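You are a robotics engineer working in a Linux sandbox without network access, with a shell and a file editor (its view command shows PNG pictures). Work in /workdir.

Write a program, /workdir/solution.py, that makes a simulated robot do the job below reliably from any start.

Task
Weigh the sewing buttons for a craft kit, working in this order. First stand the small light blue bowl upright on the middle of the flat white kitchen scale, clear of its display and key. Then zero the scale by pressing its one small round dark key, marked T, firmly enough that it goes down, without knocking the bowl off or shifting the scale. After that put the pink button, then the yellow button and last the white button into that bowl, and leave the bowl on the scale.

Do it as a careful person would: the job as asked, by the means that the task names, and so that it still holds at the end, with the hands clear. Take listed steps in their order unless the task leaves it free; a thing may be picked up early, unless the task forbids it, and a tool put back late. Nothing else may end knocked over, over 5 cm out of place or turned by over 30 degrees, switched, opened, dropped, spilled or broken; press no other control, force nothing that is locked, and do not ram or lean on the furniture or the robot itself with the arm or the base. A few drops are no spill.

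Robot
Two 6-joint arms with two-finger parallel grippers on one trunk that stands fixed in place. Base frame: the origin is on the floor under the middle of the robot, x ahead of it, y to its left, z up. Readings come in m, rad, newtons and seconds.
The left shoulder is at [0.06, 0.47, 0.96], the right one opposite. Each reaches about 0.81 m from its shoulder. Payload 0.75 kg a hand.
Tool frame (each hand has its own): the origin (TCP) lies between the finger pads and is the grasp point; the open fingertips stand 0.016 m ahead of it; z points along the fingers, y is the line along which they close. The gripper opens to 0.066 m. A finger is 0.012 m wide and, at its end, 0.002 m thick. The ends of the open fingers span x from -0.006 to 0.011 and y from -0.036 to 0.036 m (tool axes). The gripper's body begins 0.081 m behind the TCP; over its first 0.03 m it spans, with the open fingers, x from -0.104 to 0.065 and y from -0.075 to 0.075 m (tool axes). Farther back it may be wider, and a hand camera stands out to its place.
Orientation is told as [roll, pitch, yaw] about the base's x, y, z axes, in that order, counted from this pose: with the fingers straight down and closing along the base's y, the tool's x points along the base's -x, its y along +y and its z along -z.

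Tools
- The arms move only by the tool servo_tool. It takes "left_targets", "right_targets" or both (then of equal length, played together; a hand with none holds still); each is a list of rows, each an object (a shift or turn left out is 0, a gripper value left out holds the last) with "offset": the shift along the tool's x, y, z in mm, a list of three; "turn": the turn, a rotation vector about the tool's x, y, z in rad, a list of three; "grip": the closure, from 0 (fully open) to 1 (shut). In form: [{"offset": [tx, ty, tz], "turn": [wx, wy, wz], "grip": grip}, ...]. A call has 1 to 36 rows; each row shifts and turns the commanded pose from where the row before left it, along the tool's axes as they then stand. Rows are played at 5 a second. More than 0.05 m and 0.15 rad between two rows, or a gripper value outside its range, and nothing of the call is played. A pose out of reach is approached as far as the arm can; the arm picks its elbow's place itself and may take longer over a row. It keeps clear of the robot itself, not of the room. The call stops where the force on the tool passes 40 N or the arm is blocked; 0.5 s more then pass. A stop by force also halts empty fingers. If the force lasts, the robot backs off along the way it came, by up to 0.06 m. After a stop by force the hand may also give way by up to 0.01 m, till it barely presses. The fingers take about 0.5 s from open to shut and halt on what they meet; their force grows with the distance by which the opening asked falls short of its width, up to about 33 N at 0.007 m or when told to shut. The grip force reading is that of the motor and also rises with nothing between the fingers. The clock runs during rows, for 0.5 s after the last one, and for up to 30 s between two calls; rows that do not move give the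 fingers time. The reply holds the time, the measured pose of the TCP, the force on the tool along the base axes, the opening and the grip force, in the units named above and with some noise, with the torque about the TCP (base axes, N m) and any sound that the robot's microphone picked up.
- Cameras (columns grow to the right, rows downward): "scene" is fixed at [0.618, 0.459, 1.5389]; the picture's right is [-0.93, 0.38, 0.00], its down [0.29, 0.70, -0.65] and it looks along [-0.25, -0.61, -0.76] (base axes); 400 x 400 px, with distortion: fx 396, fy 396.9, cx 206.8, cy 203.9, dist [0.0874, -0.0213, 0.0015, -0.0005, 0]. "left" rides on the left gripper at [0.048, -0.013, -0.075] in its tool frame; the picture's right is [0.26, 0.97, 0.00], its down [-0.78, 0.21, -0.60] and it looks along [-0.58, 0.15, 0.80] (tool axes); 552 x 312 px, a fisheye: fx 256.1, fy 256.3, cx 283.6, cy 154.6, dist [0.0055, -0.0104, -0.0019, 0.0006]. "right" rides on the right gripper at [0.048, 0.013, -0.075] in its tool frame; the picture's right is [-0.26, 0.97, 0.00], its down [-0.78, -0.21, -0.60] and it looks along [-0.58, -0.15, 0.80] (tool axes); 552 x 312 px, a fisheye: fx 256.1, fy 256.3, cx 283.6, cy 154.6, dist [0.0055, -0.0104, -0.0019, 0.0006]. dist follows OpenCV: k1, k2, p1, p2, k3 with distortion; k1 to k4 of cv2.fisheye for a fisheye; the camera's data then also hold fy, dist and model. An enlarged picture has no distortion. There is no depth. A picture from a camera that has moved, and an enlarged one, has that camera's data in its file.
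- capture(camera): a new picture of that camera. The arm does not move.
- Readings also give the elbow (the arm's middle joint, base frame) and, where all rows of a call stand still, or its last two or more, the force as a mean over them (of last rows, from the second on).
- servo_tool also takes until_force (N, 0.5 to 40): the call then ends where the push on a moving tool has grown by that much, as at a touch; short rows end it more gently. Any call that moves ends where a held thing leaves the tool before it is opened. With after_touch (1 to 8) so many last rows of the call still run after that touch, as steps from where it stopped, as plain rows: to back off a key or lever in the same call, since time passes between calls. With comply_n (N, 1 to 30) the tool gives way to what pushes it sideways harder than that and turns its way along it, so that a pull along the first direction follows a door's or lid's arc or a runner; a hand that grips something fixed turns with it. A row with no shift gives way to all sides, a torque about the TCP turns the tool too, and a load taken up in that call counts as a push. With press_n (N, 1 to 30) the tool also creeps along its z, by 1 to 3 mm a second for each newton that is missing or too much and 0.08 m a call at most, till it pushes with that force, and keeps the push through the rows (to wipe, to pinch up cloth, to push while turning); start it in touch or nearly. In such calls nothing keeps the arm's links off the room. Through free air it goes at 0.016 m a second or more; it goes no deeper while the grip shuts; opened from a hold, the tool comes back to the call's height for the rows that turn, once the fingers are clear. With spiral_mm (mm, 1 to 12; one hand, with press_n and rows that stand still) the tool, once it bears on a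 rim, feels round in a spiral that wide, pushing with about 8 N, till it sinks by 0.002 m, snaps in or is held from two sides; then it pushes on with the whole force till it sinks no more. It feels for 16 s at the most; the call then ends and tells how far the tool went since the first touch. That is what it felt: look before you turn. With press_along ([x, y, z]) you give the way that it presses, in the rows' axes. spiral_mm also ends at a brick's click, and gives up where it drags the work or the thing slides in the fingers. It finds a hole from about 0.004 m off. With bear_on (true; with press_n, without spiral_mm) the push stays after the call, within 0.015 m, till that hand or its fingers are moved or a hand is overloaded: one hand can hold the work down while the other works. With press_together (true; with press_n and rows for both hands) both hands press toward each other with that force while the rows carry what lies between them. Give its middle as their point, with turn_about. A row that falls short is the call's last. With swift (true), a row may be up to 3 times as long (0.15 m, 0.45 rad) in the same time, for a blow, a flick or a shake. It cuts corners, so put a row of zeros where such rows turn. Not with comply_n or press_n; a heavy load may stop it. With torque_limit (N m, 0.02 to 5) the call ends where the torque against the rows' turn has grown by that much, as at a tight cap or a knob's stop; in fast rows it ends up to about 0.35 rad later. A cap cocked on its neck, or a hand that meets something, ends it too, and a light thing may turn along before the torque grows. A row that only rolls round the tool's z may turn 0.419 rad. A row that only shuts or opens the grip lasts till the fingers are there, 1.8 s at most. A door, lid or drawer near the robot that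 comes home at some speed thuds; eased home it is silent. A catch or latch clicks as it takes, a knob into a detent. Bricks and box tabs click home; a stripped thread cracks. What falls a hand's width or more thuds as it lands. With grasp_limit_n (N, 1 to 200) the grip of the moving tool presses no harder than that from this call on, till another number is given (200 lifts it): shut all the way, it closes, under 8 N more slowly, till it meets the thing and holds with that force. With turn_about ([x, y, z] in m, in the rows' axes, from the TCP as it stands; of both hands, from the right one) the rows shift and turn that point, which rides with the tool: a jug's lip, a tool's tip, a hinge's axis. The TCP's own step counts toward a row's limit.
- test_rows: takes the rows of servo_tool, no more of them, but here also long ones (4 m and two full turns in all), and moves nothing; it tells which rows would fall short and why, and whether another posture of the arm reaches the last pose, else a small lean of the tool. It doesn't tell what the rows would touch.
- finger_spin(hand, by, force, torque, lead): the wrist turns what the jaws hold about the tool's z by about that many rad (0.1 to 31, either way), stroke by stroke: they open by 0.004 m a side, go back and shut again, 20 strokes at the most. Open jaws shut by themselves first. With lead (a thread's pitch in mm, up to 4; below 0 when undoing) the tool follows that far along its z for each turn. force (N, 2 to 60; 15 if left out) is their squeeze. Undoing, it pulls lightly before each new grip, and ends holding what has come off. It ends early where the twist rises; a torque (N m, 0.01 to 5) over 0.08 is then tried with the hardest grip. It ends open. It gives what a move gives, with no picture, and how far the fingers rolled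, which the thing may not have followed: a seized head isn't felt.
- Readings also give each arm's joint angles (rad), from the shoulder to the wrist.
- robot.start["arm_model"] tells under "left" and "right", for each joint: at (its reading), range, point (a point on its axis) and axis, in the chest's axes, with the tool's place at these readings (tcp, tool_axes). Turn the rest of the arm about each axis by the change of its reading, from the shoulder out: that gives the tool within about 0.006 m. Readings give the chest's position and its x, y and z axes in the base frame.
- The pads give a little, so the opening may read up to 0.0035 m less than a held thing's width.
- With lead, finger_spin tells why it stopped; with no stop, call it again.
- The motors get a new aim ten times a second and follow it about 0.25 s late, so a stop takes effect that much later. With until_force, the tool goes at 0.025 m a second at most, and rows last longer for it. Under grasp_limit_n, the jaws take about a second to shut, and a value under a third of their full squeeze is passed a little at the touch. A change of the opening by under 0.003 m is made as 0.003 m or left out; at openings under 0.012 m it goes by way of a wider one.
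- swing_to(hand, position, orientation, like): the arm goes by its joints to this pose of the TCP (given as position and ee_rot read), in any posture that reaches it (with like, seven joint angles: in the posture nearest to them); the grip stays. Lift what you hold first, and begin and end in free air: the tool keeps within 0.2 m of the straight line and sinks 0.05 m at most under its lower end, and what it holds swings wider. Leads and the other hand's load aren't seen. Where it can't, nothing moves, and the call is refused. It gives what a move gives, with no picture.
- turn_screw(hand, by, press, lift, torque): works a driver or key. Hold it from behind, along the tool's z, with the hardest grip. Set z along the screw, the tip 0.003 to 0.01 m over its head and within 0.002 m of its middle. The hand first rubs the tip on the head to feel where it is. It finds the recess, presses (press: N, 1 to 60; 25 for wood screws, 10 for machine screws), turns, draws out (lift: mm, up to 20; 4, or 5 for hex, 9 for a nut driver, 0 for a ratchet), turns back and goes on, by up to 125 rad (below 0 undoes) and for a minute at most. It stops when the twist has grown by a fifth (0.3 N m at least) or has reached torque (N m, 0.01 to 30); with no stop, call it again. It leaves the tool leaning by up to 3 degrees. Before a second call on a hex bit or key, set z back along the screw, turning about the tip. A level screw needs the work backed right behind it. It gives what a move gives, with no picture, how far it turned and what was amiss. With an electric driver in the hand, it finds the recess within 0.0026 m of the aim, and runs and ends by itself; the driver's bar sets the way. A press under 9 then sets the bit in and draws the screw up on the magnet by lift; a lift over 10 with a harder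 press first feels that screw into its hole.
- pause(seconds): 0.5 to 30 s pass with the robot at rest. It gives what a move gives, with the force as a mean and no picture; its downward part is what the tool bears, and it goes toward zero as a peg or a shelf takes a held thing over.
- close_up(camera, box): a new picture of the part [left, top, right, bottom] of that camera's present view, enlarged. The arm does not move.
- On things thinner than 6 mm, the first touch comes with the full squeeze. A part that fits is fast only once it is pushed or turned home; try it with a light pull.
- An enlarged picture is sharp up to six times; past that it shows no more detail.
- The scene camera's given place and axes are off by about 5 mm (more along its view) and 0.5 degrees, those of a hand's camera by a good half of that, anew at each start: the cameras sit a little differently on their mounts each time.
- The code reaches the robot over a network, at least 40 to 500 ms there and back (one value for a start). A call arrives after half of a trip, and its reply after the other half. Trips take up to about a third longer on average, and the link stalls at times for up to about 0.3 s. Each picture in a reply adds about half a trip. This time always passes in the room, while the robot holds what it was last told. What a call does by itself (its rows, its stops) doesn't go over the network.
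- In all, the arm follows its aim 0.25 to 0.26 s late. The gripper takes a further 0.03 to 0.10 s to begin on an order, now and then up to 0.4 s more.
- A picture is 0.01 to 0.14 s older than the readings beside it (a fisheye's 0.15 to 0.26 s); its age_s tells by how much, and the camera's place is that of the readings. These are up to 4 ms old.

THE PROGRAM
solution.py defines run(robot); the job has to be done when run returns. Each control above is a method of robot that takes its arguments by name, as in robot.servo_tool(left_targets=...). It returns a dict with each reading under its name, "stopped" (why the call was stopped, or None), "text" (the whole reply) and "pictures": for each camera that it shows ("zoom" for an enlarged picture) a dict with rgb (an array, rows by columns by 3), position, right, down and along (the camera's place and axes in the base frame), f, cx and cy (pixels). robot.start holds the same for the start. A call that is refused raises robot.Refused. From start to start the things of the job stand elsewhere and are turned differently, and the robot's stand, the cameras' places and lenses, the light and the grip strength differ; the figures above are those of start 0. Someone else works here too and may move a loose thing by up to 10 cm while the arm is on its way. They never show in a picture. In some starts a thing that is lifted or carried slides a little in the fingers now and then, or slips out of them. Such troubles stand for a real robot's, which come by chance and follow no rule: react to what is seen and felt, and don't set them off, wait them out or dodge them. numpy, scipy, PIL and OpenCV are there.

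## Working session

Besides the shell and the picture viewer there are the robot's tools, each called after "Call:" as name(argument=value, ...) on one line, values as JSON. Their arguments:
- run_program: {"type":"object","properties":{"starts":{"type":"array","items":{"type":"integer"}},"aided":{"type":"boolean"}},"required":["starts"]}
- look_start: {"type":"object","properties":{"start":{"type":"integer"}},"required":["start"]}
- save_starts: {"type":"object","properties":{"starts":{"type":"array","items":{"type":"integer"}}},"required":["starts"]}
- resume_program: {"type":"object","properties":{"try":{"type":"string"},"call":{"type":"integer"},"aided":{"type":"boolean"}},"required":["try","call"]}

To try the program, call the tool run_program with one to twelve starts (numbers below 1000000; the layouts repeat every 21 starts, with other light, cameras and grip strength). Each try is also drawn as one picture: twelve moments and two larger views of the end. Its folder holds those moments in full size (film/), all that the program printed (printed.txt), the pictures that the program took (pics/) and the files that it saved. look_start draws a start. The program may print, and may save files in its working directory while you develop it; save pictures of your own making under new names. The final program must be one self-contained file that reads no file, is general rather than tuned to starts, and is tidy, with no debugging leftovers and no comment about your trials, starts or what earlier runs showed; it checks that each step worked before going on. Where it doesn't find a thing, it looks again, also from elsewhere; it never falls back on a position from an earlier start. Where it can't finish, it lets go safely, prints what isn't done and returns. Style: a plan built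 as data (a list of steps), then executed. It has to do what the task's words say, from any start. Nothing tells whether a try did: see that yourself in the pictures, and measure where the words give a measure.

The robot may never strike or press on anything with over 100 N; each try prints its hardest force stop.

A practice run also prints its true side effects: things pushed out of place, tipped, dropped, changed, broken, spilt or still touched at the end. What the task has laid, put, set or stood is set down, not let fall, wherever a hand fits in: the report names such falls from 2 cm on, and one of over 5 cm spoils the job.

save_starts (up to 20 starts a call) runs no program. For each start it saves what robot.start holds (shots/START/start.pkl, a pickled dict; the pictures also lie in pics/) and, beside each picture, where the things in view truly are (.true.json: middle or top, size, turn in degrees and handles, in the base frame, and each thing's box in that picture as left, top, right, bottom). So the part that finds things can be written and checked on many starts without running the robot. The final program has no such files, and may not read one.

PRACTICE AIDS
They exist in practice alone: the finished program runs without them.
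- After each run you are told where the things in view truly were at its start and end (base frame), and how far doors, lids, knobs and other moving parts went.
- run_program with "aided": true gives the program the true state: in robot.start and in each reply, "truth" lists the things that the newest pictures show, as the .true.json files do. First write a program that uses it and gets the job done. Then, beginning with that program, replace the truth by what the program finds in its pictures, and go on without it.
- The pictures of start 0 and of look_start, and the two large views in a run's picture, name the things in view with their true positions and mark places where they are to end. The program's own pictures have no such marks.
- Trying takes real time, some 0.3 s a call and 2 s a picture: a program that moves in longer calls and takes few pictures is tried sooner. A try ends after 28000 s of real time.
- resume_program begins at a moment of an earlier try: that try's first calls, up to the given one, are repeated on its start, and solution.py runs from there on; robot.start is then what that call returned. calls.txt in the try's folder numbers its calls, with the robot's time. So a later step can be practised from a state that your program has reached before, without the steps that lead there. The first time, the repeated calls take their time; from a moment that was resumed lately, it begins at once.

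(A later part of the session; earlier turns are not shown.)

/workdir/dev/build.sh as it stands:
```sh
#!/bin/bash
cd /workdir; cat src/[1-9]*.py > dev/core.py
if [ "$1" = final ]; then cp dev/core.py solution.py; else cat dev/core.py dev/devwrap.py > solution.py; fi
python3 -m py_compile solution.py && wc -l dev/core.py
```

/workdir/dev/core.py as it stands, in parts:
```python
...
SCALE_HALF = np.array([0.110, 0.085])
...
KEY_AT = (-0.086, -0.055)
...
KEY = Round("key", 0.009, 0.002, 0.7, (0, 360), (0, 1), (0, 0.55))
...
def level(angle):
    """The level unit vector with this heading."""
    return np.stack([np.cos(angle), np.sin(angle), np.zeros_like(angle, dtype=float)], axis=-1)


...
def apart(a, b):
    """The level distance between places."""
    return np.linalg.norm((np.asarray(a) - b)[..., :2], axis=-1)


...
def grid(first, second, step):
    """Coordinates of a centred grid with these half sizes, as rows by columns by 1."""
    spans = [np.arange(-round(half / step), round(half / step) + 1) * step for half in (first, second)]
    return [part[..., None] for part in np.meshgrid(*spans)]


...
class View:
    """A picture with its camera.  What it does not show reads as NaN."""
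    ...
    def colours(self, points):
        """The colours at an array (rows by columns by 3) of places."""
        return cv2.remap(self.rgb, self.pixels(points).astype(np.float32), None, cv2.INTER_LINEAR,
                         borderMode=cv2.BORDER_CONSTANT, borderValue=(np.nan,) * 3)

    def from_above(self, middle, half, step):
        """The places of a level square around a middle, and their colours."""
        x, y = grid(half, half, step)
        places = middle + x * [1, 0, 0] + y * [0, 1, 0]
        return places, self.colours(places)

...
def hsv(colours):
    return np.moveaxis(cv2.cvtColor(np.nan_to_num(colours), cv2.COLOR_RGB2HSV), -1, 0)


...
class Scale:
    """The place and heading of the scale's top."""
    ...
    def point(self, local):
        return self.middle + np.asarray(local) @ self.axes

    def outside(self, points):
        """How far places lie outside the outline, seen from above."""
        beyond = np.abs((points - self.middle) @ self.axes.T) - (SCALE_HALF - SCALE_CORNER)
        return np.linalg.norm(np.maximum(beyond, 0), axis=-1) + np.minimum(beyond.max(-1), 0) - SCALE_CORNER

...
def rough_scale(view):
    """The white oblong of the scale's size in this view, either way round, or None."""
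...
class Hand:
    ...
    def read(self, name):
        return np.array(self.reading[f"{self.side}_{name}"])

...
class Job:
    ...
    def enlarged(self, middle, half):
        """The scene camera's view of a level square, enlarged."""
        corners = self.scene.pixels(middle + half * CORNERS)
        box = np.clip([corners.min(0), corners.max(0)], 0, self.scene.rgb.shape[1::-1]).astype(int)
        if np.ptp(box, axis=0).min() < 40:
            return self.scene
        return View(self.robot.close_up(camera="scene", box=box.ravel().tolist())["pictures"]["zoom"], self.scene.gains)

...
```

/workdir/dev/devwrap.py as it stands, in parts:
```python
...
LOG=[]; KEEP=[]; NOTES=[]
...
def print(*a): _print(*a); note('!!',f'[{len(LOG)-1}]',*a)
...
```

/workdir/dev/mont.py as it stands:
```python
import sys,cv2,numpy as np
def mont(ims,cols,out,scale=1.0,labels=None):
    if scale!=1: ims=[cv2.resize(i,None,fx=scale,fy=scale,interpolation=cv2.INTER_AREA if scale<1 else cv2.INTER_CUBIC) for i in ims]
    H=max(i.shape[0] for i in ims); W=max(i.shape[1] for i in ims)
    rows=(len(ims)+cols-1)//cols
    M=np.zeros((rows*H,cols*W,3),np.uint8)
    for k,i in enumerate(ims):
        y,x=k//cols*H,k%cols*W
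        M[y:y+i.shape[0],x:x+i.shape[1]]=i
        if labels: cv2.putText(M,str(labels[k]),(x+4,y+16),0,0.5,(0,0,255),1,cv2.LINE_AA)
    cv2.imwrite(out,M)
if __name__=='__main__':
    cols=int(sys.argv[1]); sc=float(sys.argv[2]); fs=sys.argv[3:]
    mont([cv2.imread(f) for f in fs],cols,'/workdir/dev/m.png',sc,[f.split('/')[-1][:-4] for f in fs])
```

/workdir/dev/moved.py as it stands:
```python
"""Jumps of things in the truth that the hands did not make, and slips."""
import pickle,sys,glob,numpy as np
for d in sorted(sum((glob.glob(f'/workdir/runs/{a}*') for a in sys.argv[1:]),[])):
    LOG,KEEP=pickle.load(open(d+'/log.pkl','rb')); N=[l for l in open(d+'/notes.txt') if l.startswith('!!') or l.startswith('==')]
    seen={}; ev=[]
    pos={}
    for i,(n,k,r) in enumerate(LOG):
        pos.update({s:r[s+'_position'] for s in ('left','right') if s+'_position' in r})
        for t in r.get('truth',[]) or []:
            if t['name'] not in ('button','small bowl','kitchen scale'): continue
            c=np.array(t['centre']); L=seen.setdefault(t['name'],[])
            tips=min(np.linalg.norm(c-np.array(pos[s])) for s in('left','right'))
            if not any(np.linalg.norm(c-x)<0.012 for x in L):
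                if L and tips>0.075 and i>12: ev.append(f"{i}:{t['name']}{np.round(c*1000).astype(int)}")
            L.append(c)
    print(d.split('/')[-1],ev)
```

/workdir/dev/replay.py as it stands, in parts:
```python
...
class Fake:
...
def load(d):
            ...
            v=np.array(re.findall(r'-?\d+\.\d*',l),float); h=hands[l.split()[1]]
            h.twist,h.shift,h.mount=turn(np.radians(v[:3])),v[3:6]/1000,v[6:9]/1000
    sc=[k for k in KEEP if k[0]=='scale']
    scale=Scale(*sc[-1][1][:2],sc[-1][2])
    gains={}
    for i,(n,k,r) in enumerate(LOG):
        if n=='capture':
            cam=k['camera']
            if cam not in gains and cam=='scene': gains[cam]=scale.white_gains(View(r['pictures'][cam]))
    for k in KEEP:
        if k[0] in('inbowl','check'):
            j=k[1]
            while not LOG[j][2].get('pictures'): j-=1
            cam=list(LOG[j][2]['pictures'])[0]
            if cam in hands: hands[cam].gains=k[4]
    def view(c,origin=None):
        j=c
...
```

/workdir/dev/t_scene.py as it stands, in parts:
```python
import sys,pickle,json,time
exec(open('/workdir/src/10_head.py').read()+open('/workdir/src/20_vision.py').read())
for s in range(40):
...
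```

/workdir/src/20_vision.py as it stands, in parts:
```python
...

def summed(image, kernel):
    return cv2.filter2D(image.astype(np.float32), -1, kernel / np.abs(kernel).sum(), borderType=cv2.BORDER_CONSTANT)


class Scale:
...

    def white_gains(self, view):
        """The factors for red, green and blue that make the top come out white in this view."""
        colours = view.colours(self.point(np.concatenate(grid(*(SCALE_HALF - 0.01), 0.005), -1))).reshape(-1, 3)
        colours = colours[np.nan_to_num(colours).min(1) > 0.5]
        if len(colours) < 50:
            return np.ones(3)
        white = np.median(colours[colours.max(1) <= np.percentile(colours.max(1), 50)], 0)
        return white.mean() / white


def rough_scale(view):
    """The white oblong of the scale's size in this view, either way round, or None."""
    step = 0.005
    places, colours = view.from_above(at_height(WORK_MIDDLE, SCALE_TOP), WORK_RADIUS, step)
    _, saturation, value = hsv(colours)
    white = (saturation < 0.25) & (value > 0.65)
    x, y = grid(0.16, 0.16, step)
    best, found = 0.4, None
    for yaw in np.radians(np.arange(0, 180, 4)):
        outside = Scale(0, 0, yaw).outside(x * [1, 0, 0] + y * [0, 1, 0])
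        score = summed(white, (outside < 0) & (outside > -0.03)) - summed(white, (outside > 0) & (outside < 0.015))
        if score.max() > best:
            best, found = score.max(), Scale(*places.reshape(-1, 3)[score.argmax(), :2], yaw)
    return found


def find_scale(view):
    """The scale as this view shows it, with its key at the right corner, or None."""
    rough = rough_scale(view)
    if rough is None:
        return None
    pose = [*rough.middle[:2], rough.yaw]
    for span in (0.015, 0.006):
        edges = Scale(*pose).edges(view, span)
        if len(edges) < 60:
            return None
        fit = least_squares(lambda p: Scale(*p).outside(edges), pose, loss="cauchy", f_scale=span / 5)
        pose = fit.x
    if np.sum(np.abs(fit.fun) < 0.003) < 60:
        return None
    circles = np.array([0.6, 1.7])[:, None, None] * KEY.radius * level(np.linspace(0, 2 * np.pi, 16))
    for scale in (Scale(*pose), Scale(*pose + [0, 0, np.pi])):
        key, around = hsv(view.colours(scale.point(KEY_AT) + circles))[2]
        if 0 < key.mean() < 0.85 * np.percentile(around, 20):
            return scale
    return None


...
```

View /workdir/runs/020_start47/film.png

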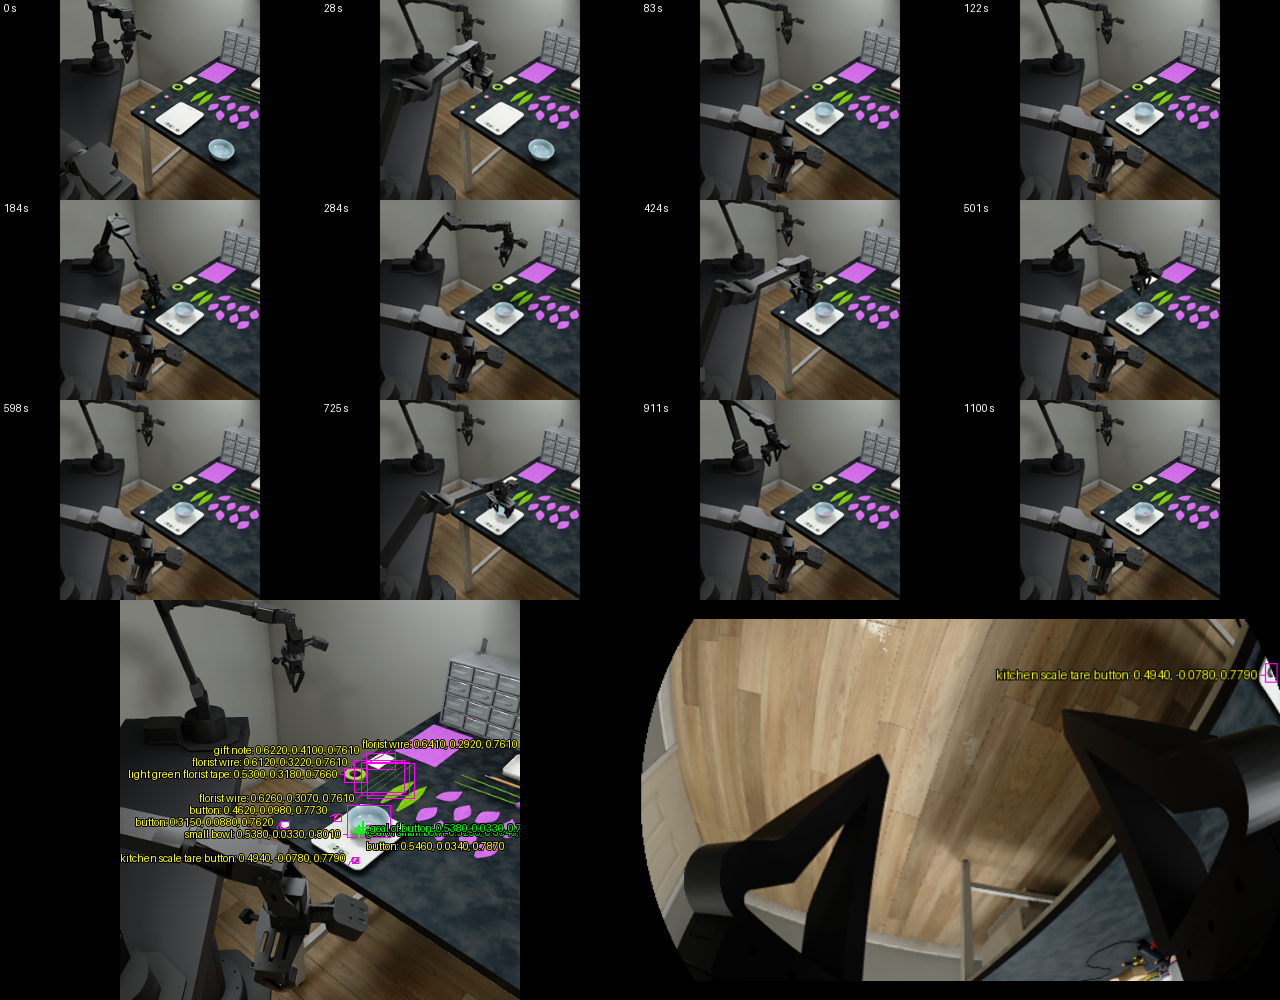

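```bash
cd /workdir; cat > dev/slips.py <<'E'
import pickle,sys,glob,numpy as np
np.set_printoptions(suppress=True,precision=0,linewidth=200)
n=0;gf=[]
for d in sorted(glob.glob('runs/0*/log.pkl')):
    L=pickle.load(open(d,'rb')); LOG=L[0] if isinstance(L,tuple) else L
    last=None
    for i,(name,k,r) in enumerate(LOG):
        if name!='servo_tool': continue
        s='left' if 'left_targets' in k else 'right'
        if k.get('grasp_limit_n') and r[s+'_width']>0.015: last=(i,r); n+=1; gf.append(r[s+'_gripper_force'])
        if r['stopped'] and 'left the tool' in r['stopped']:
            j,q=last if last else (0,r)
            print(d[5:-8],i,s,r['stopped'][:22],'of',len(k[s+'_targets']),'calls since grasp',i-j,'dt %.1f'%(r['time_s']-q['time_s']),'from',np.array(q[s+'_position'])*1000,'to',np.array(r[s+'_position'])*1000,'grasp w %.1f gf %.1f'%(q[s+'_width']*1000,q[s+'_gripper_force']),'now w %.1f'%(r[s+'_width']*1000),'F',np.array(r[s+'_force']),r.get('heard'))
print(n,np.percentile(gf,[0,10,50,90,100]))
E
python3 dev/slips.py; cat dev/held.py | head -30
```

```text
import pickle,sys,glob,re,numpy as np
np.set_printoptions(suppress=True,precision=1,linewidth=220)
for d in sorted(sum((glob.glob(f'/workdir/runs/{a}*') for a in sys.argv[1:]),[])):
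    N=open(d+'/notes.txt').read().split('\n'); LOG,KEEP=pickle.load(open(d+'/log.pkl','rb')); out=[]
    sc=[k for k in KEEP if k[0]=='scale'][0]
    tr=[t for t in LOG[0][2]['truth'] if t['name']=='kitchen scale']
    off=(np.array(tr[0]['centre'])-sc[1])*[1000,1000,0] if tr else np.zeros(3)
    for l in N:
        m=re.match(r'\s+\[(\d+)\] mv (\w) \[(.*?)\] err \[(.*?)\].* w (\S+)',l)
        if m and 22<float(m.group(5))<24.8:
            tip=np.array(m.group(3).split(),float)+np.array(m.group(4).split(),float)+off
            B=[t for t in LOG[int(m.group(1))][2].get('truth',[]) if t['name']=='button']
            if not B: continue
            t=min(B,key=lambda t:np.linalg.norm(np.array(t['centre'])*1000-tip)); e=np.array(t['centre'])*1000-tip
            if np.linalg.norm(e)<20 and tip[2]>830: out.append(f"{np.round(e).astype(int)}@{t['tilt']}")
    print(d.split('/')[-1],' '.join(out[:5]))Traceback (most recent call last):
  File "/workdir/dev/slips.py", line 7, in <module>
    for i,(name,k,r) in enumerate(LOG):
          ^^^^^^^^^^
ValueError: not enough values to unpack (expected 3, got 2)
```

```bash
cd /workdir; sed -i "s#runs/0\*/log.pkl#runs/0*/log.pkl#; s/    last=None/    last=None\n    if len(LOG[0])!=3: continue/" dev/slips.py; python3 dev/slips.py; grep -l 'hand is empty' runs/00*/printed.txt runs/01[0-6]*/printed.txt; python3 dev/held.py 020 | cut -c1-170
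```

```text
010_start3 88 left stopped in row 14 (lef of 14 calls since grasp 2 dt 5.4 from [446. 281. 776.] to [542.  32. 860.] grasp w 23.8 gf 12.9 now w 0.0 F [-21.  20.  -3.] None
016_start26 111 left stopped in row 4 (left of 4 calls since grasp 4 dt 8.4 from [370. 126. 776.] to [530.  24. 826.] grasp w 23.6 gf 13.7 now w 0.0 F [ 5. -4.  1.] None
020_start47 118 left stopped in row 11 (lef of 11 calls since grasp 1 dt 2.9 from [371. 122. 776.] to [468.  86. 858.] grasp w 23.8 gf 13.5 now w 0.0 F [-2.  2. -1.] None
020_start56 133 left stopped in row 14 (lef of 14 calls since grasp 1 dt 4.2 from [420. 173. 775.] to [463.  25. 859.] grasp w 23.8 gf 12.5 now w 4.8 F [-1.  2. -1.] None
182 [12. 12. 13. 15. 16.]
runs/012_start11/printed.txt
020_start33 [2 0 6]@18 [2 0 6]@19 [ 4 -3  6]@18 [ 3 -3  6]@17 [ 5 -4  7]@17
020_start42 [-3  2 -1]@34 [-2  3 -2]@33 [-1 -1  1]@37 [-1  1  1]@37 [-1  0  1]@36
020_start43 [ 0  0 -1]@18 [ 1  0 -2]@19 [-2  1 -2]@19 [-1  2 -2]@19 [ 0 -1 -2]@20
020_start44 [1 0 0]@21 [1 0 0]@21 [0 1 0]@21 [0 1 0]@21 [-2  3 -2]@20
020_start46 [-1 -1  2]@37 [-4  2  0]@37 [-1  0  2]@37 [-3  2  2]@37
020_start47 [ 0  5 -4]@23 [-1  5 -4]@22
020_start56 [1 2 1]@143 [0 1 1]@144 [2 2 1]@38 [2 1 3]@37 [3 0 2]@37
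020_start57 [ 2  0 -2]@37 [ 3  0 -1]@39 [ 4 -1 -3]@39
```

```bash
cd /workdir; sed -n '/put the pink button/,/put the yellow button/p' runs/020_start47/notes.txt | cut -c1-190 | tail -22; grep -n 'stand the bowl' -A22 runs/020_start47/notes.txt | cut -c1-200 | sed -n 9,22p; grep -B6 'hand is empty' runs/012_start11/notes.txt | cut -c1-150;  grep -A12 'held thing left' runs/020_start56/notes.txt | grep find | cut -c1-150; grep -A40 'held thing left' runs/020_start56/notes.txt | grep 'find pink' | grep -v None | cut -c1-150
```

```text
  [74] blue 100.0
  [74] find bowl near [552.2  35.7 778. ] 110.0 -> [-0.2 -0.3  0.8]
  [75] mv l [469.1 232.3 776.8] err [-2.3  0.4 -1.4] [0.1 0.2 0. ] F 4.2 w 38.0
  [76] mv l [469.1 232.3 776.8] err [-0.7  0.6 -1.2] [0.  0.2 0.1] F 2.6 w 38.0
  [77] mv l [469.1 232.3 770.8] err [ 0.2 -0.2  0.5] [0.1 0.3 0. ] F 4.5 w 38.0
  [83] lower True tip [471.5 229.9 763.1] F 4.5 4.6@781.4 5.2@780.9 5.0@779.2 5.2@776.7 6.3@775.9 11.9@775.8
  [84] find pink button near [471.5 229.9 763.1] 20.0 -> [-2.1  2.8  0. ]
  [85] grip 0.0 -> 23.8 gf 13.2 F 11.4
  [86] mv l [488.5  92.  845. ] err [ 2.9  2.5 -0.5] [ 0.2 -0.3 -0. ] F 1.8 w 23.8
  [87] mv l [557.9  30.8 830. ] err [-1.9  0.3  0.6] [0.1 0.1 0.1] F 0.2 w 23.8
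  [88] blue 51.6
  [88] find bowl near [552.2  35.7 778. ] 110.0 -> [-1.5 -2.7  1.6]
  [89] mv l [557.9  30.8 807. ] err [ 1.  -0.1  2.4] [ 0.  -0.2 -0.2] F 5.6 w 23.8
  [93] lower False tip [558.9  31.1 800.9] F 5.6 5.3@818.9 4.8@816.6 4.5@814.7 5.2@813.7
  [94] grip 28.8 -> 28.7 gf 0.0 F 3.1
  [95] mv l [558.7  31.7 845. ] err [ 1.4  0.1 -4.7] [0.4 0.2 0. ] F -8.5 w 28.7
  [96] mv l [551.4  39.2 868. ] err [ 0.6 -0.4 -1.4] [0.  0.2 0.1] F -2.7 w 28.7
  [97] mv l [504.3  62.1 884.5] err [ 0.6 -2.1  3.4] [-0.6 -0.6  0. ] F -0.4 w 65.8
  [98] find bowl near [552.2  35.7 778. ] 130.0 -> [-1.6 -2.5  1. ]
  [98] find pink button near [550.7  33.2 790. ] 35.0 -> [ 6.9  0.9 -1.4]
  [99] mv l [360.1 520.  980. ] err [-0.9 -1.4  1. ] [-1.1 -0.9  0.1] F -7.5 w 65.8
== [100] put the yellow button into the bowl
23-  [26] find bowl near [ 755.2 -250.8  760. ] 130.0 -> [1.8 0.5 2.1]
24-  [27] grip 40.0 -> 40.0 gf 0.1 F 3.0
25-  [28] mv r [ 714.4 -263.7  790.9] err [-3.7 -0.1 -0.3] [-0.1  0.1  0.1] F 4.0 w 40.0
26-  [29] mv r [ 714.4 -263.7  790.9] err [-0.7 -0.5 -1. ] [-0.   0.2 -0. ] F 2.7 w 40.0
27-  [30] grip 0.0 -> 3.4 gf 28.5 F 1.9
28-  [31] mv r [509.8   1.7 833.9] err [ 1.  -1.9 -9.1] [-0.9 -0.4 -0. ] F -1.1 w 3.4
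29-  [32] mv r [509.8   1.7 819.9] err [ 2.3 -0.2 -1.2] [ 0.  -0.6 -0. ] F 6.0 w 3.4
30-  [37] lower True tip [514.2   2.7 816.3] F 6.0 6.7@831.6 7.5@831.4 7.7@831.3 8.3@831.0 9.1@829.9
31-  [38] grip 27.4 -> 27.4 gf 0.0 F 0.3
32-  [39] mv r [501.6 -10.  868. ] err [ 2.1  1.9 -0.5] [-0.4  0.2  0. ] F -2.6 w 27.4
33-  [40] mv r [489.9  -1.8 877.4] err [-0.1 -0.1  2. ] [-0.3 -0.2  0.1] F -3.2 w 66.0
34-  [41] find bowl near [542.2  35.7 778. ] 130.0 -> [10.1  0.1  1. ]
35-  [42] mv r [ 360.1 -520.   980. ] err [ 0.8  4.8 12.7] [ 1.8 -0.5 -0. ] F -9.6 w 66.0
36-== [43] zero the scale
  [89] mv l [456.1 198.5 777.5] err [-0.6  0.1 -1.2] [ 0.2  0.2 -0.1] F 2.2 w 38.1
  [90] mv l [456.1 198.5 771.5] err [ 0.9 -0.9  0.2] [-0.  -0.1 -0.2] F 5.1 w 38.1
  [95] lower True tip [457.4 197.9 762.9] F 5.1 5.2@782.8 4.7@780.8 5.3@778.9 5.9@776.2 9.2@776.2
  [96] find pink button near [457.4 197.9 762.9] 20.0 -> [-2.3  2.8  0.6]
  [97] mv l [457.4 197.9 779.5] err [ 1.7  0.1 -1.5] [ 0.  -0.   0.2] F -8.2 w 38.1
  [98] grip 0.0 -> 0.0 gf 0.1 F -7.6
!! [98] put the pink button into the bowl: the left hand is empty
  [140] find bowl near [542.2 -19.8 778. ] 50.0 -> [-15.  -20.1   0.5]
  [140] find bowl near [520.   0. 760.] 420.0 -> None
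  [140] find bowl near [520.   0. 778.] 420.0 -> None
  [141] find bowl near [520.   0. 760.] 420.0 -> [ -0.7 -46.5   1.9]
  [141] find bowl near [520.   0. 778.] 420.0 -> [  7.4 -39.9   0.6]
  [151] find pink button near [520.   0. 760.] 420.0 -> [-74.1  47.    0.1]
  [154] find pink button near [445.9  47.  760. ] 130.0 -> [19.  23.9  1.1]
  [156] find pink button near [464.9  70.8 760. ] 130.0 -> [-0.8 -0.1  1.2]
  [158] find pink button near [464.2  70.7 760. ] 130.0 -> [-0.5  1.7  1.9]
  [168] find pink button near [463.7  72.  761.6] 20.0 -> [0.9 0.7 0.3]
```

```bash
cd /workdir; python3 dev/moved.py 020 | cut -c1-200; grep -E 'find bowl|==|!!|grip 0.0' runs/020_start56/notes.txt | sed -n 2,42p | cut -c1-130; echo; grep -E 'find bowl|==|!!|grip 0.0' runs/020_start46/notes.txt | sed -n 9,22p | cut -c1-130
```

```text
020_start33 ['71:button[464 212 762]']
020_start42 []
020_start43 ['100:button[473 147 762]']
020_start44 []
020_start46 ['44:small bowl[513 -60 801]']
020_start47 ['22:small bowl[ 740 -251  783]', '118:button[462  98 773]']
020_start56 ['133:button[449  51 762]']
020_start57 []
== [13] match the left hand's camera
== [21] match the right hand's camera
== [28] stand the bowl on the scale
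  [28] find bowl near [520.   0. 760.] 420.0 -> [  96.5 -265.9    0.8]
  [30] find bowl near [ 616.5 -265.9  760. ] 130.0 -> [16.2 21.3  1.7]
  [32] find bowl near [ 632.7 -244.6  760. ] 130.0 -> [ 0.1 -0.   1.7]
  [34] find bowl near [ 632.8 -244.6  760. ] 130.0 -> [ 0.6 -0.1  0.3]
  [37] grip 0.0 -> 4.1 gf 32.7 F 3.4
  [46] find bowl near [542.2 -19.8 778. ] 130.0 -> [0.4 0.9 1.2]
== [48] zero the scale
  [49] find bowl near [542.2 -19.8 778. ] 50.0 -> [-14.9 -20.1   0.6]
  [49] find bowl near [520.   0. 760.] 420.0 -> None
  [49] find bowl near [520.   0. 778.] 420.0 -> None
  [50] find bowl near [520.   0. 760.] 420.0 -> [ -0.7 -46.5   2. ]
  [50] find bowl near [520.   0. 778.] 420.0 -> [  7.4 -39.8   0.7]
  [52] find bowl near [527.4 -39.8 778. ] 130.0 -> [14.6 20.3  1.4]
  [54] find bowl near [542.  -19.5 778. ] 130.0 -> [0.3 0.3 1.6]
  [56] find bowl near [542.2 -19.8 778. ] 130.0 -> [0.4 0.8 1.1]
  [60] find bowl near [542.6 -19.  778. ] 110.0 -> [-2.  -0.1  2.5]
  [64] grip 0.0 -> 0.0 gf 21.9 F 2.9
  [80] find bowl near [542.6 -19.  778. ] 110.0 -> [-2.1  0.2  2. ]
== [83] put the pink button into the bowl
  [84] find bowl near [542.2 -19.8 778. ] 50.0 -> [-15.  -20.1   0.6]
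  [84] find bowl near [520.   0. 760.] 420.0 -> None
  [84] find bowl near [520.   0. 778.] 420.0 -> None
  [85] find bowl near [520.   0. 760.] 420.0 -> [ -0.6 -46.4   2.1]
  [85] find bowl near [520.   0. 778.] 420.0 -> [  7.5 -39.7   0.8]
  [87] find bowl near [527.5 -39.7 778. ] 130.0 -> [15.  20.5  1.3]
  [89] find bowl near [542.4 -19.3 778. ] 130.0 -> [0.2 0.2 1.9]
  [91] find bowl near [542.2 -19.8 778. ] 130.0 -> [0.2 0.9 1.2]
  [100] find bowl near [542.4 -18.9 778. ] 110.0 -> [-15.2 -21.1   0.6]
!! [100] put the pink button into the bowl: the bowl seems to have been moved
== [103] put the pink button into the bowl
  [104] find bowl near [542.2 -19.8 778. ] 50.0 -> [-14.9 -19.9   0.6]
  [104] find bowl near [520.   0. 760.] 420.0 -> None
  [104] find bowl near [520.   0. 778.] 420.0 -> None
  [105] find bowl near [520.   0. 760.] 420.0 -> [ -0.8 -46.6   1.8]
  [105] find bowl near [520.   0. 778.] 420.0 -> [  7.3 -39.9   0.6]
  [107] find bowl near [527.3 -39.9 778. ] 130.0 -> [14.5 20.6  1.4]
  [109] find bowl near [541.9 -19.4 778. ] 130.0 -> [0.6 0.4 1.5]
  [111] find bowl near [542.2 -19.8 778. ] 130.0 -> [-0.   0.8  1.3]

  [37] find bowl near [539.9 -34.9 778. ] 130.0 -> [-3.6  1.7  1.8]
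== [39] zero the scale
  [40] find bowl near [539.9 -34.9 778. ] 50.0 -> [-3.9  5.6  0.7]
  [42] find bowl near [536.3 -33.2 778. ] 110.0 -> [-1.1 -4.2  4.3]
  [46] grip 0.0 -> 0.0 gf 0.1 F 2.9
  [61] find bowl near [536.3 -33.2 778. ] 110.0 -> [-12.7 -29.9   1.7]
!! [61] zero the scale: the bowl seems to have been moved
== [64] zero the scale
  [65] find bowl near [539.9 -34.9 778. ] 50.0 -> [-16.5 -21.9   0.6]
  [65] find bowl near [520.   0. 760.] 420.0 -> [ -3.3 -42.5   1. ]
  [65] find bowl near [520.   0. 778.] 420.0 -> [  1.8 -56.9   0.3]
  [67] find bowl near [521.8 -56.9 778. ] 130.0 -> [ 2.6 -3.   0.3]
  [69] find bowl near [524.4 -59.9 778. ] 130.0 -> [-3.6  2.8  0.9]
  [73] grip 0.0 -> 5.3 gf 33.1 F 3.4
```

```bash
cd /workdir; cat > dev/t_fs.py <<'E'
import sys; sys.path.insert(0,'/workdir/dev')
from replay import *
from mont import mont
def explain(view):
    rough=rough_scale(view)
    if rough is None: return 'no rough'
    pose=[*rough.middle[:2],rough.yaw]
    for span in (0.015,0.006):
        edges=Scale(*pose).edges(view,span)
        if len(edges)<60: return 'few edges'
        fit=least_squares(lambda p:Scale(*p).outside(edges),pose,loss='cauchy',f_scale=span/5); pose=fit.x
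    n=np.sum(np.abs(fit.fun)<0.003)
    circles=np.array([0.6,1.7])[:,None,None]*KEY.radius*level(np.linspace(0,2*np.pi,16)); r=[]
    for scale in (Scale(*pose),Scale(*pose+[0,0,np.pi])):
        key,around=hsv(view.colours(scale.point(KEY_AT)+circles))[2]; r.append(round(float(key.mean()/max(np.percentile(around,20),1e-6)),2))
    return (np.round(pose,3).tolist(),int(n),r)
if __name__=='__main__':
    LOG,KEEP=pickle.load(open(sys.argv[1]+'/log.pkl','rb')); ims=[]
    for i,(n,k,r) in enumerate(LOG[:14]):
        if n in('capture','close_up'):
            cam,pic=list(r['pictures'].items())[0]; print(i,cam,explain(View(pic))); ims.append(cv2.resize(pic['rgb'][...,::-1],(400,400)))
    mont(ims[:3],3,'dev/m.png')
E
python3 dev/t_fs.py runs/020_start56; for d in runs/01[2-9]* runs/020*; do grep -m1 'match the left' $d/notes.txt | grep -v '\[4\]' | sed "s#^#$d #"; done
```

```text
3 scene no rough
4 zoom no rough
5 zoom no rough
6 zoom no rough
7 zoom no rough
8 zoom no rough
9 zoom no rough
11 left ([0.529, -0.033, 0.796], 88, [0.59, 1.0])
13 scene no rough
runs/019_start33 == [5] match the left hand's camera
runs/020_start33 == [5] match the left hand's camera
runs/020_start56 == [13] match the left hand's camera
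```

View /workdir/dev/m.png

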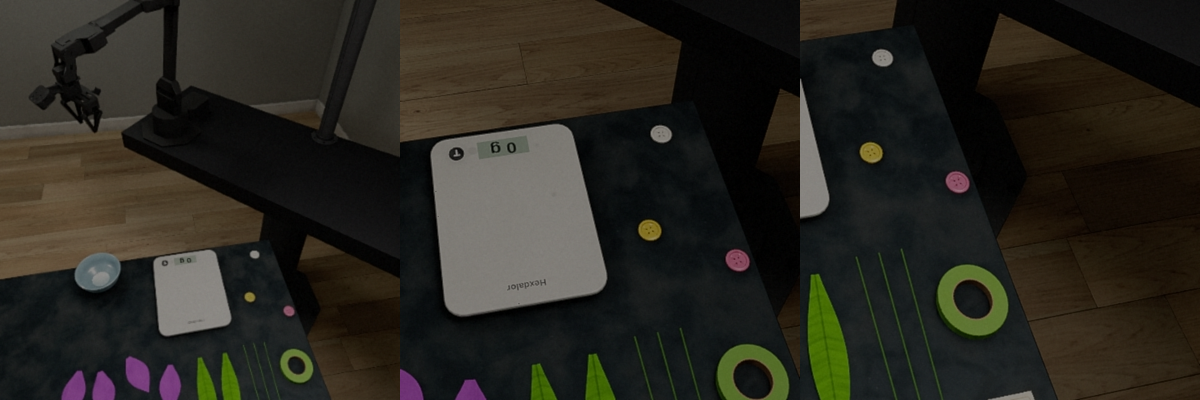

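```bash
cd /workdir; python3 dev/t_fs.py runs/020_start33 | head -4; python3 - <<'E'
p='/workdir/src/20_vision.py'; s=open(p).read()
old=s[s.index('    def white_gains('):s.index('def rough_scale(')]
s=s.replace(old,'''    def white_gains(self, view):
        """The factors for red, green and blue that make the top come out white, and not dim, in this view."""
        colours = view.colours(self.point(np.concatenate(grid(*(SCALE_HALF - 0.01), 0.005), -1))).reshape(-1, 3)
        colours = colours[whitish(colours[None], 0.25)[0]]
        if len(colours) < 50:
            return np.ones(3)
        white = np.median(colours[colours.max(1) <= np.percentile(colours.max(1), 50)], 0)
        return max(white.mean(), 0.8) / white


''')
s=s.replace('''    _, saturation, value = hsv(colours)
    white = (saturation < 0.25) & (value > 0.65)
''','''    white = whitish(colours, 0.02)
''')
s=s.replace('''def summed(image, kernel):''','''def whitish(colours, share):
    """Which of the colours are white, where at least this share of them is."""
    _, saturation, value = hsv(colours)
    return (saturation < 0.25) & (value > 0.7 * np.quantile(value, 1 - share))


def summed(image, kernel):''')
open(p,'w').write(s)
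E
dev/build.sh; cat > dev/t_dark.py <<'E'
import os,sys; os.environ['OMP_NUM_THREADS']='1'; os.environ['OPENBLAS_NUM_THREADS']='1'
sys.path.insert(0,'/workdir/dev')
from t_fs import *
from multiprocessing import Pool
cv2.setNumThreads(1)
def one(d):
    LOG,KEEP=pickle.load(open(d+'/log.pkl','rb')); out=[d[5:]]
    caps=[(k['camera'],r['pictures'][k['camera']]) for n,k,r in LOG if n=='capture']
    pic=[p for c,p in caps if c=='scene'][0]; v=View(pic); sc=find_scale(v); e=explain(v)
    ref=[k for k in KEEP if k[0]=='scale'][0]
    out.append(None if sc is None else round(float(apart(sc.middle,ref[1]))*1000)); out.append(e[1:] if not isinstance(e,str) else e)
    if sc:
        top=np.nanmedian(v.colours(sc.point(np.concatenate(grid(0.05,0.05,0.01),-1))).mean(2)); out.append(round(float(top),2)); out.append(sc.white_gains(v).round(2).tolist())
    for side in('left','right'):
        v=View([p for c,p in caps if c==side][0]); r=rough_scale(v)
        out.append(None if r is None else (round(float(apart(r.middle,ref[1]))*1000),round(float(r.white_gains(v).mean()),2)))
    return out
if __name__=='__main__':
    seen={}
    for d in sorted(glob.glob('runs/01[1-9]*')+glob.glob('runs/02*')): seen[d.split('start')[1]]=d
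    with Pool(2) as p:
        for o in p.map(one,list(seen.values())): print(*o)
E
python3 dev/t_dark.py
```

```text
3 scene ([0.424, 0.004, 0.005], 50, [0.6, 1.0])
4 zoom ([0.425, 0.004, 0.004], 60, [0.41, 1.0])
5 scene ([0.424, 0.004, 0.005], 50, [0.6, 1.0])
7 left ([0.39, 0.01, -0.024], 64, [1.24, 1.0])
1049 dev/core.py
011_start3 0 (100, [0.46, 1.0]) 0.88 [0.9700000286102295, 1.0, 1.0299999713897705] (3, 1.0) (12, 1.0)
011_start5 0 (80, [0.61, 1.01]) 0.97 [0.9800000190734863, 1.0, 1.0199999809265137] (22, 1.0) (8, 1.0)
014_start6 0 (100, [0.45, 1.0]) 0.94 [1.0, 0.9900000095367432, 1.0] (33, 1.0) (12, 1.0)
012_start7 0 (100, [0.56, 1.01]) 0.95 [1.0, 1.0, 1.0099999904632568] (8, 1.0) (6, 1.0)
012_start8 0 (100, [0.51, 1.01]) 0.94 [1.0099999904632568, 1.0, 1.0] (7, 1.0) (22, 1.0)
011_start9 0 (67, [0.62, 1.01]) 0.94 [0.9800000190734863, 1.0, 1.0199999809265137] (17, 1.0) (17, 1.18)
012_start10 0 (100, [0.54, 1.0]) 0.97 [0.9700000286102295, 0.9900000095367432, 1.0399999618530273] (38, 1.0) (17, 1.0)
012_start11 0 (100, [0.39, 1.0]) 0.97 [0.9900000095367432, 0.9900000095367432, 1.0199999809265137] (17, 1.0) (8, 1.0)
013_start13 0 (99, [0.68, 1.0]) 0.97 [1.0099999904632568, 1.0, 1.0] (17, 1.0) (10, 1.0)
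013_start14 0 (100, [0.52, 1.0]) 0.91 [1.0099999904632568, 1.0, 0.9900000095367432] (20, 1.0) (11, 1.0)
013_start15 0 (100, [0.7, 1.0]) 1.0 [1.0, 1.0, 1.0] (4, 1.0) (7, 1.0)
014_start16 0 (100, [0.52, 1.0]) 0.99 [0.9900000095367432, 0.9900000095367432, 1.0199999809265137] (25, 1.0) (30, 1.0)
013_start17 0 (100, [0.52, 1.0]) 0.96 [1.0199999809265137, 1.0, 0.9800000190734863] (5, 1.0) (29, 1.0)
015_start18 0 (73, [0.63, 1.0]) 1.0 [1.0, 1.0, 1.0] (13, 1.0) (11, 1.0)
015_start19 0 (100, [0.41, 1.0]) 0.98 [0.9800000190734863, 0.9900000095367432, 1.0299999713897705] (15, 1.0) (9, 1.04)
014_start20 0 (98, [0.39, 1.0]) 0.94 [1.0299999713897705, 0.9800000190734863, 0.9900000095367432] (17, 1.0) (48, 1.0)
016_start21 0 (100, [0.47, 1.01]) 0.88 [1.0199999809265137, 0.9900000095367432, 0.9900000095367432] (16, 1.0) (22, 1.0)
016_start22 0 (75, [0.51, 1.0]) 0.81 [0.9800000190734863, 0.9900000095367432, 1.0299999713897705] (17, 1.0) (23, 1.0)
016_start23 0 (100, [0.64, 1.0]) 0.95 [1.090000033378601, 0.9800000190734863, 0.9399999976158142] (13, 1.0) (27, 1.0)
016_start24 0 (100, [0.51, 1.0]) 1.0 [1.0, 1.0, 1.0] (8, 1.0) (18, 1.0)
016_start25 0 (100, [0.48, 1.01]) 0.94 [0.949999988079071, 1.0, 1.059999942779541] (17, 1.0) (39, 1.0)
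016_start26 0 (100, [0.55, 1.0]) 0.97 [0.9900000095367432, 1.0, 1.0099999904632568] (31, 1.0) (17, 1.0)
016_start27 0 (84, [0.71, 1.01]) 0.92 [0.9700000286102295, 1.0, 1.0299999713897705] (21, 1.0) (1, 1.0)
016_start28 0 (100, [0.34, 1.0]) 0.98 [0.9900000095367432, 0.9900000095367432, 1.0199999809265137] (7, 1.0) (9, 1.0)
018_start29 0 (70, [0.72, 1.0]) 0.99 [0.9900000095367432, 0.9900000095367432, 1.0199999809265137] (13, 1.0) (29, 1.0)
019_start30 0 (68, [0.61, 1.0]) 0.99 [0.9900000095367432, 0.9900000095367432, 1.0199999809265137] (22, 1.0) (7, 1.0)
017_start31 0 (100, [0.45, 1.0]) 0.94 [0.949999988079071, 1.0, 1.059999942779541] (39, 1.0) (14, 1.0)
019_start32 0 (85, [0.64, 1.0]) 0.92 [0.9900000095367432, 1.0, 1.0199999809265137] (20, 1.0) (12, 1.0)
020_start33 None (55, [0.63, 1.0]) (30, 1.0) (21, 1.0)
019_start34 0 (100, [0.42, 1.0]) 0.98 [0.9800000190734863, 1.0, 1.0199999809265137] (37, 1.0) (29, 1.0)
020_start42 0 (100, [0.44, 1.01]) 0.92 [0.9900000095367432, 0.9900000095367432, 1.0199999809265137] (19, 1.0) (29, 1.0)
020_start43 0 (100, [0.54, 1.0]) 0.96 [0.9599999785423279, 1.0, 1.0499999523162842] (19, 1.0) (24, 1.0)
020_start44 0 (66, [0.52, 1.01]) 0.87 [0.9700000286102295, 0.9900000095367432, 1.0399999618530273] (17, 1.01) (29, 1.0)
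020_start46 0 (100, [0.6, 1.0]) 1.0 [1.0, 1.0, 1.0] (22, 1.0) (38, 1.0)
020_start47 0 (92, [0.61, 1.0]) 0.98 [0.9800000190734863, 1.0, 1.0299999713897705] (3, 1.0) (10, 1.0)
020_start56 26 (98, [0.59, 1.0]) 0.52 [1.5099999904632568, 1.5399999618530273, 1.600000023841858] (2, 1.0) (24, 1.04)
020_start57 0 (100, [0.64, 1.0]) 0.93 [0.9599999785423279, 1.0, 1.0499999523162842] (8, 1.01) (10, 1.0)
```

```bash
cd /workdir; cat > dev/t_fs2.py <<'E'
import sys; sys.path.insert(0,'/workdir/dev')
from t_fs import *
ims=[];lab=[]
for d in ('runs/020_start33','runs/020_start44','runs/019_start30'):
    LOG,KEEP,scale,view=load(d)
    cs=[i for i,(n,k,r) in enumerate(LOG) if n=='capture']
    pick=[[i for i in cs if LOG[i][1]['camera']=='scene'][0]]+[i for i in cs if LOG[i][1]['camera']=='left'][:2]+[i for i in cs if LOG[i][1]['camera']=='right'][:1]
    for c in pick:
        cam,v=view(c)
        places,col=v.from_above(scale.middle,0.15,0.001); im=(np.clip(np.nan_to_num(col),0,1)*255).astype(np.uint8)[...,::-1].copy()
        e=scale.edges(v,0.006); o=scale.outside(e)
        for q,r in zip(e,o): cv2.circle(im,tuple(np.round((q[:2]-places[0,0,:2])/0.001).astype(int).tolist()),1,(0,200,0) if abs(r)<0.002 else (0,0,255),-1)
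        ims.append(im); lab.append(f'{d[-2:]} {cam}')
mont(ims,4,'dev/m.png',1,lab)
E
python3 dev/t_fs2.py
```

```text
(no output)
```

View /workdir/dev/m.png

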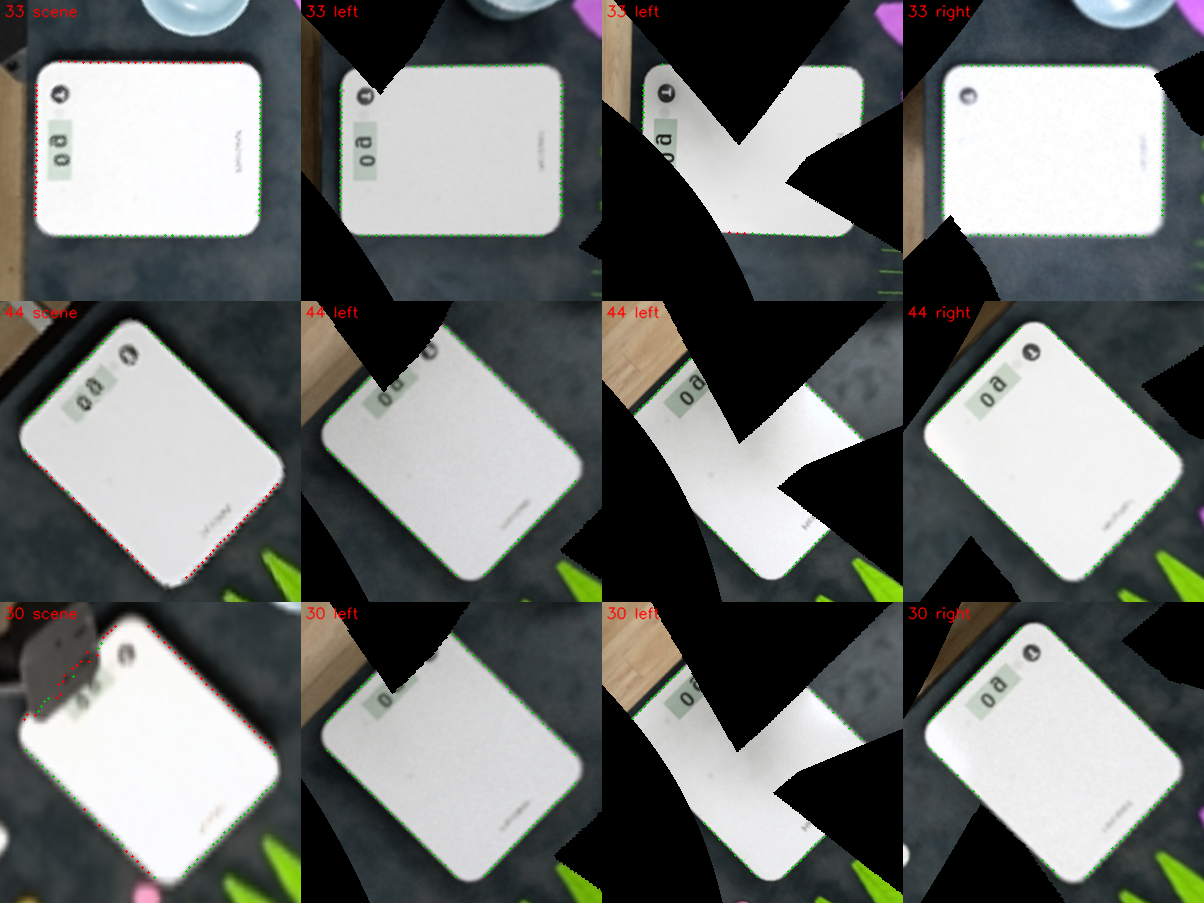

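```bash
cd /workdir; python3 - <<'E'
p='/workdir/src/20_vision.py'; s=open(p).read()
old=s[s.index('    pose = [*rough.middle[:2], rough.yaw]'):s.index('    circles = np.array([0.6, 1.7])')]
s=s.replace(old,'''    pose, bloom = [*rough.middle[:2], rough.yaw], 0.0       # a bright outline shows a little too large
    for span in (0.015, 0.007):
        edges = Scale(*pose).edges(view, span)
        if len(edges) < 60:
            return None
        fit = least_squares(lambda p: Scale(*p[:3]).outside(edges) - p[3], [*pose, bloom],
                            loss="cauchy", f_scale=span / 5)
        pose, bloom = fit.x[:3], fit.x[3]
    if np.sum(np.abs(fit.fun) < 0.003) < 60 or abs(bloom) > 0.006:
        return None
''')
open(p,'w').write(s)
E
dev/build.sh; python3 dev/t_dark.py | awk '{printf "%s:%s ", substr($1,10), $2}'; echo
cat > dev/t_st.py <<'E'
import sys; sys.path.insert(0,'/workdir/dev')
from t_fs import *
LOG,KEEP,scale,view=load('runs/020_start47'); ims=[];lab=[]
mid=np.array([0.475,0.100,0.772])
for c in range(122,175):
    if LOG[c][0] in('capture','close_up'):
        cam,v=view(c); places,col=v.from_above(mid,0.05,0.0005)
        if np.isfinite(col[90:110,90:110]).mean()<0.5: continue
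        ims.append((np.clip(np.nan_to_num(col),0,1)*255).astype(np.uint8)[...,::-1].copy()); lab.append(f'{c} {cam}')
mont(ims[:18],6,'dev/m.png',1,lab)
E
python3 dev/t_st.py
```

```text
1050 dev/core.py
3:0 5:1 6:0 7:0 8:0 9:2 10:0 11:0 13:1 14:1 15:0 16:0 17:0 18:2 19:0 20:0 21:0 22:2 23:0 24:0 25:0 26:0 27:1 28:0 29:0 30:2 31:0 32:1 33:3 34:0 42:0 43:0 44:3 46:0 47:1 56:26 57:0 
```

View /workdir/dev/m.png

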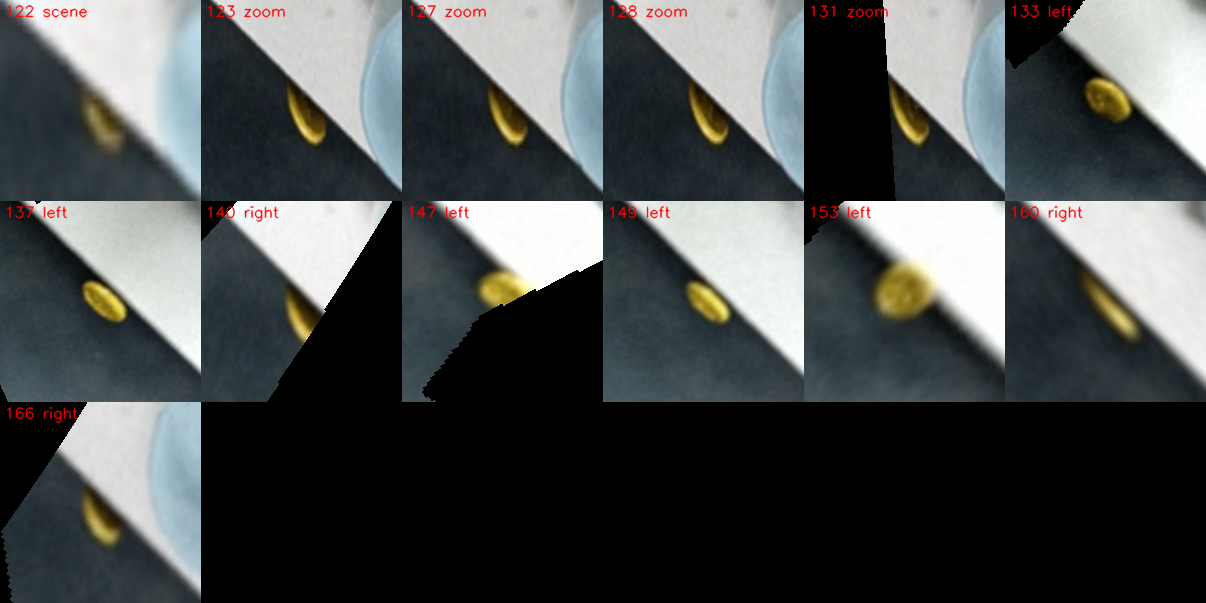

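```bash
cd /workdir; python3 - <<'E'
import pickle,glob
LOG,KEEP=pickle.load(open('runs/020_start47/log.pkl','rb'))
print([k for k in LOG[118][2]]); print([k for k in LOG[117][2]])
for d in sorted(glob.glob('runs/0*/log.pkl')):
    L=pickle.load(open(d,'rb')); L=L[0] if isinstance(L,tuple) else L
    p=[e for e in L if e[0]=='pause']
    if p: print(d,[k for k in p[0][-1]]); break
E
grep -n -i -m3 'left the tool' runs/020_start47/calls.txt | cut -c1-200; sed -n '140,160p' runs/020_start47/calls.txt | cut -c1-110
```

```text
['stopped', 'text', 'time_s', 'left_position', 'left_ee_rot', 'left_force', 'left_mean force', 'left_torque', 'left_width', 'left_gripper_force', 'left_joint angles', 'left_elbow', 'right_position', 'right_ee_rot', 'right_force', 'right_mean force', 'right_torque', 'right_width', 'right_gripper_force', 'right_joint angles', 'right_elbow', "left joints allow a turn about the tool's z of", 'chest position', 'chest axes', 'stopped in row 11 (left hand)', 'truth', 'pictures']
['stopped', 'text', 'time_s', 'left_position', 'left_ee_rot', 'left_force', 'left_mean force', 'left_torque', 'left_width', 'left_gripper_force', 'left_joint angles', 'left_elbow', 'right_position', 'right_ee_rot', 'right_force', 'right_mean force', 'right_torque', 'right_width', 'right_gripper_force', 'right_joint angles', 'right_elbow', "left joints allow a turn about the tool's z of", 'chest position', 'chest axes', 'truth', 'pictures']
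140 243.1 s capture
141 246.4 s servo_tool
142 246.4 s capture
143 253.2 s servo_tool
144 258.2 s servo_tool
145 258.2 s capture
146 262.9 s servo_tool
147 263.0 s capture
148 267.0 s servo_tool
149 267.1 s capture
150 270.8 s servo_tool
151 270.8 s capture
152 276.0 s servo_tool
153 276.1 s capture
154 279.8 s servo_tool
155 279.9 s capture
156 283.7 s servo_tool
157 283.8 s capture
158 289.1 s servo_tool
159 293.5 s servo_tool
160 293.6 s capture
```

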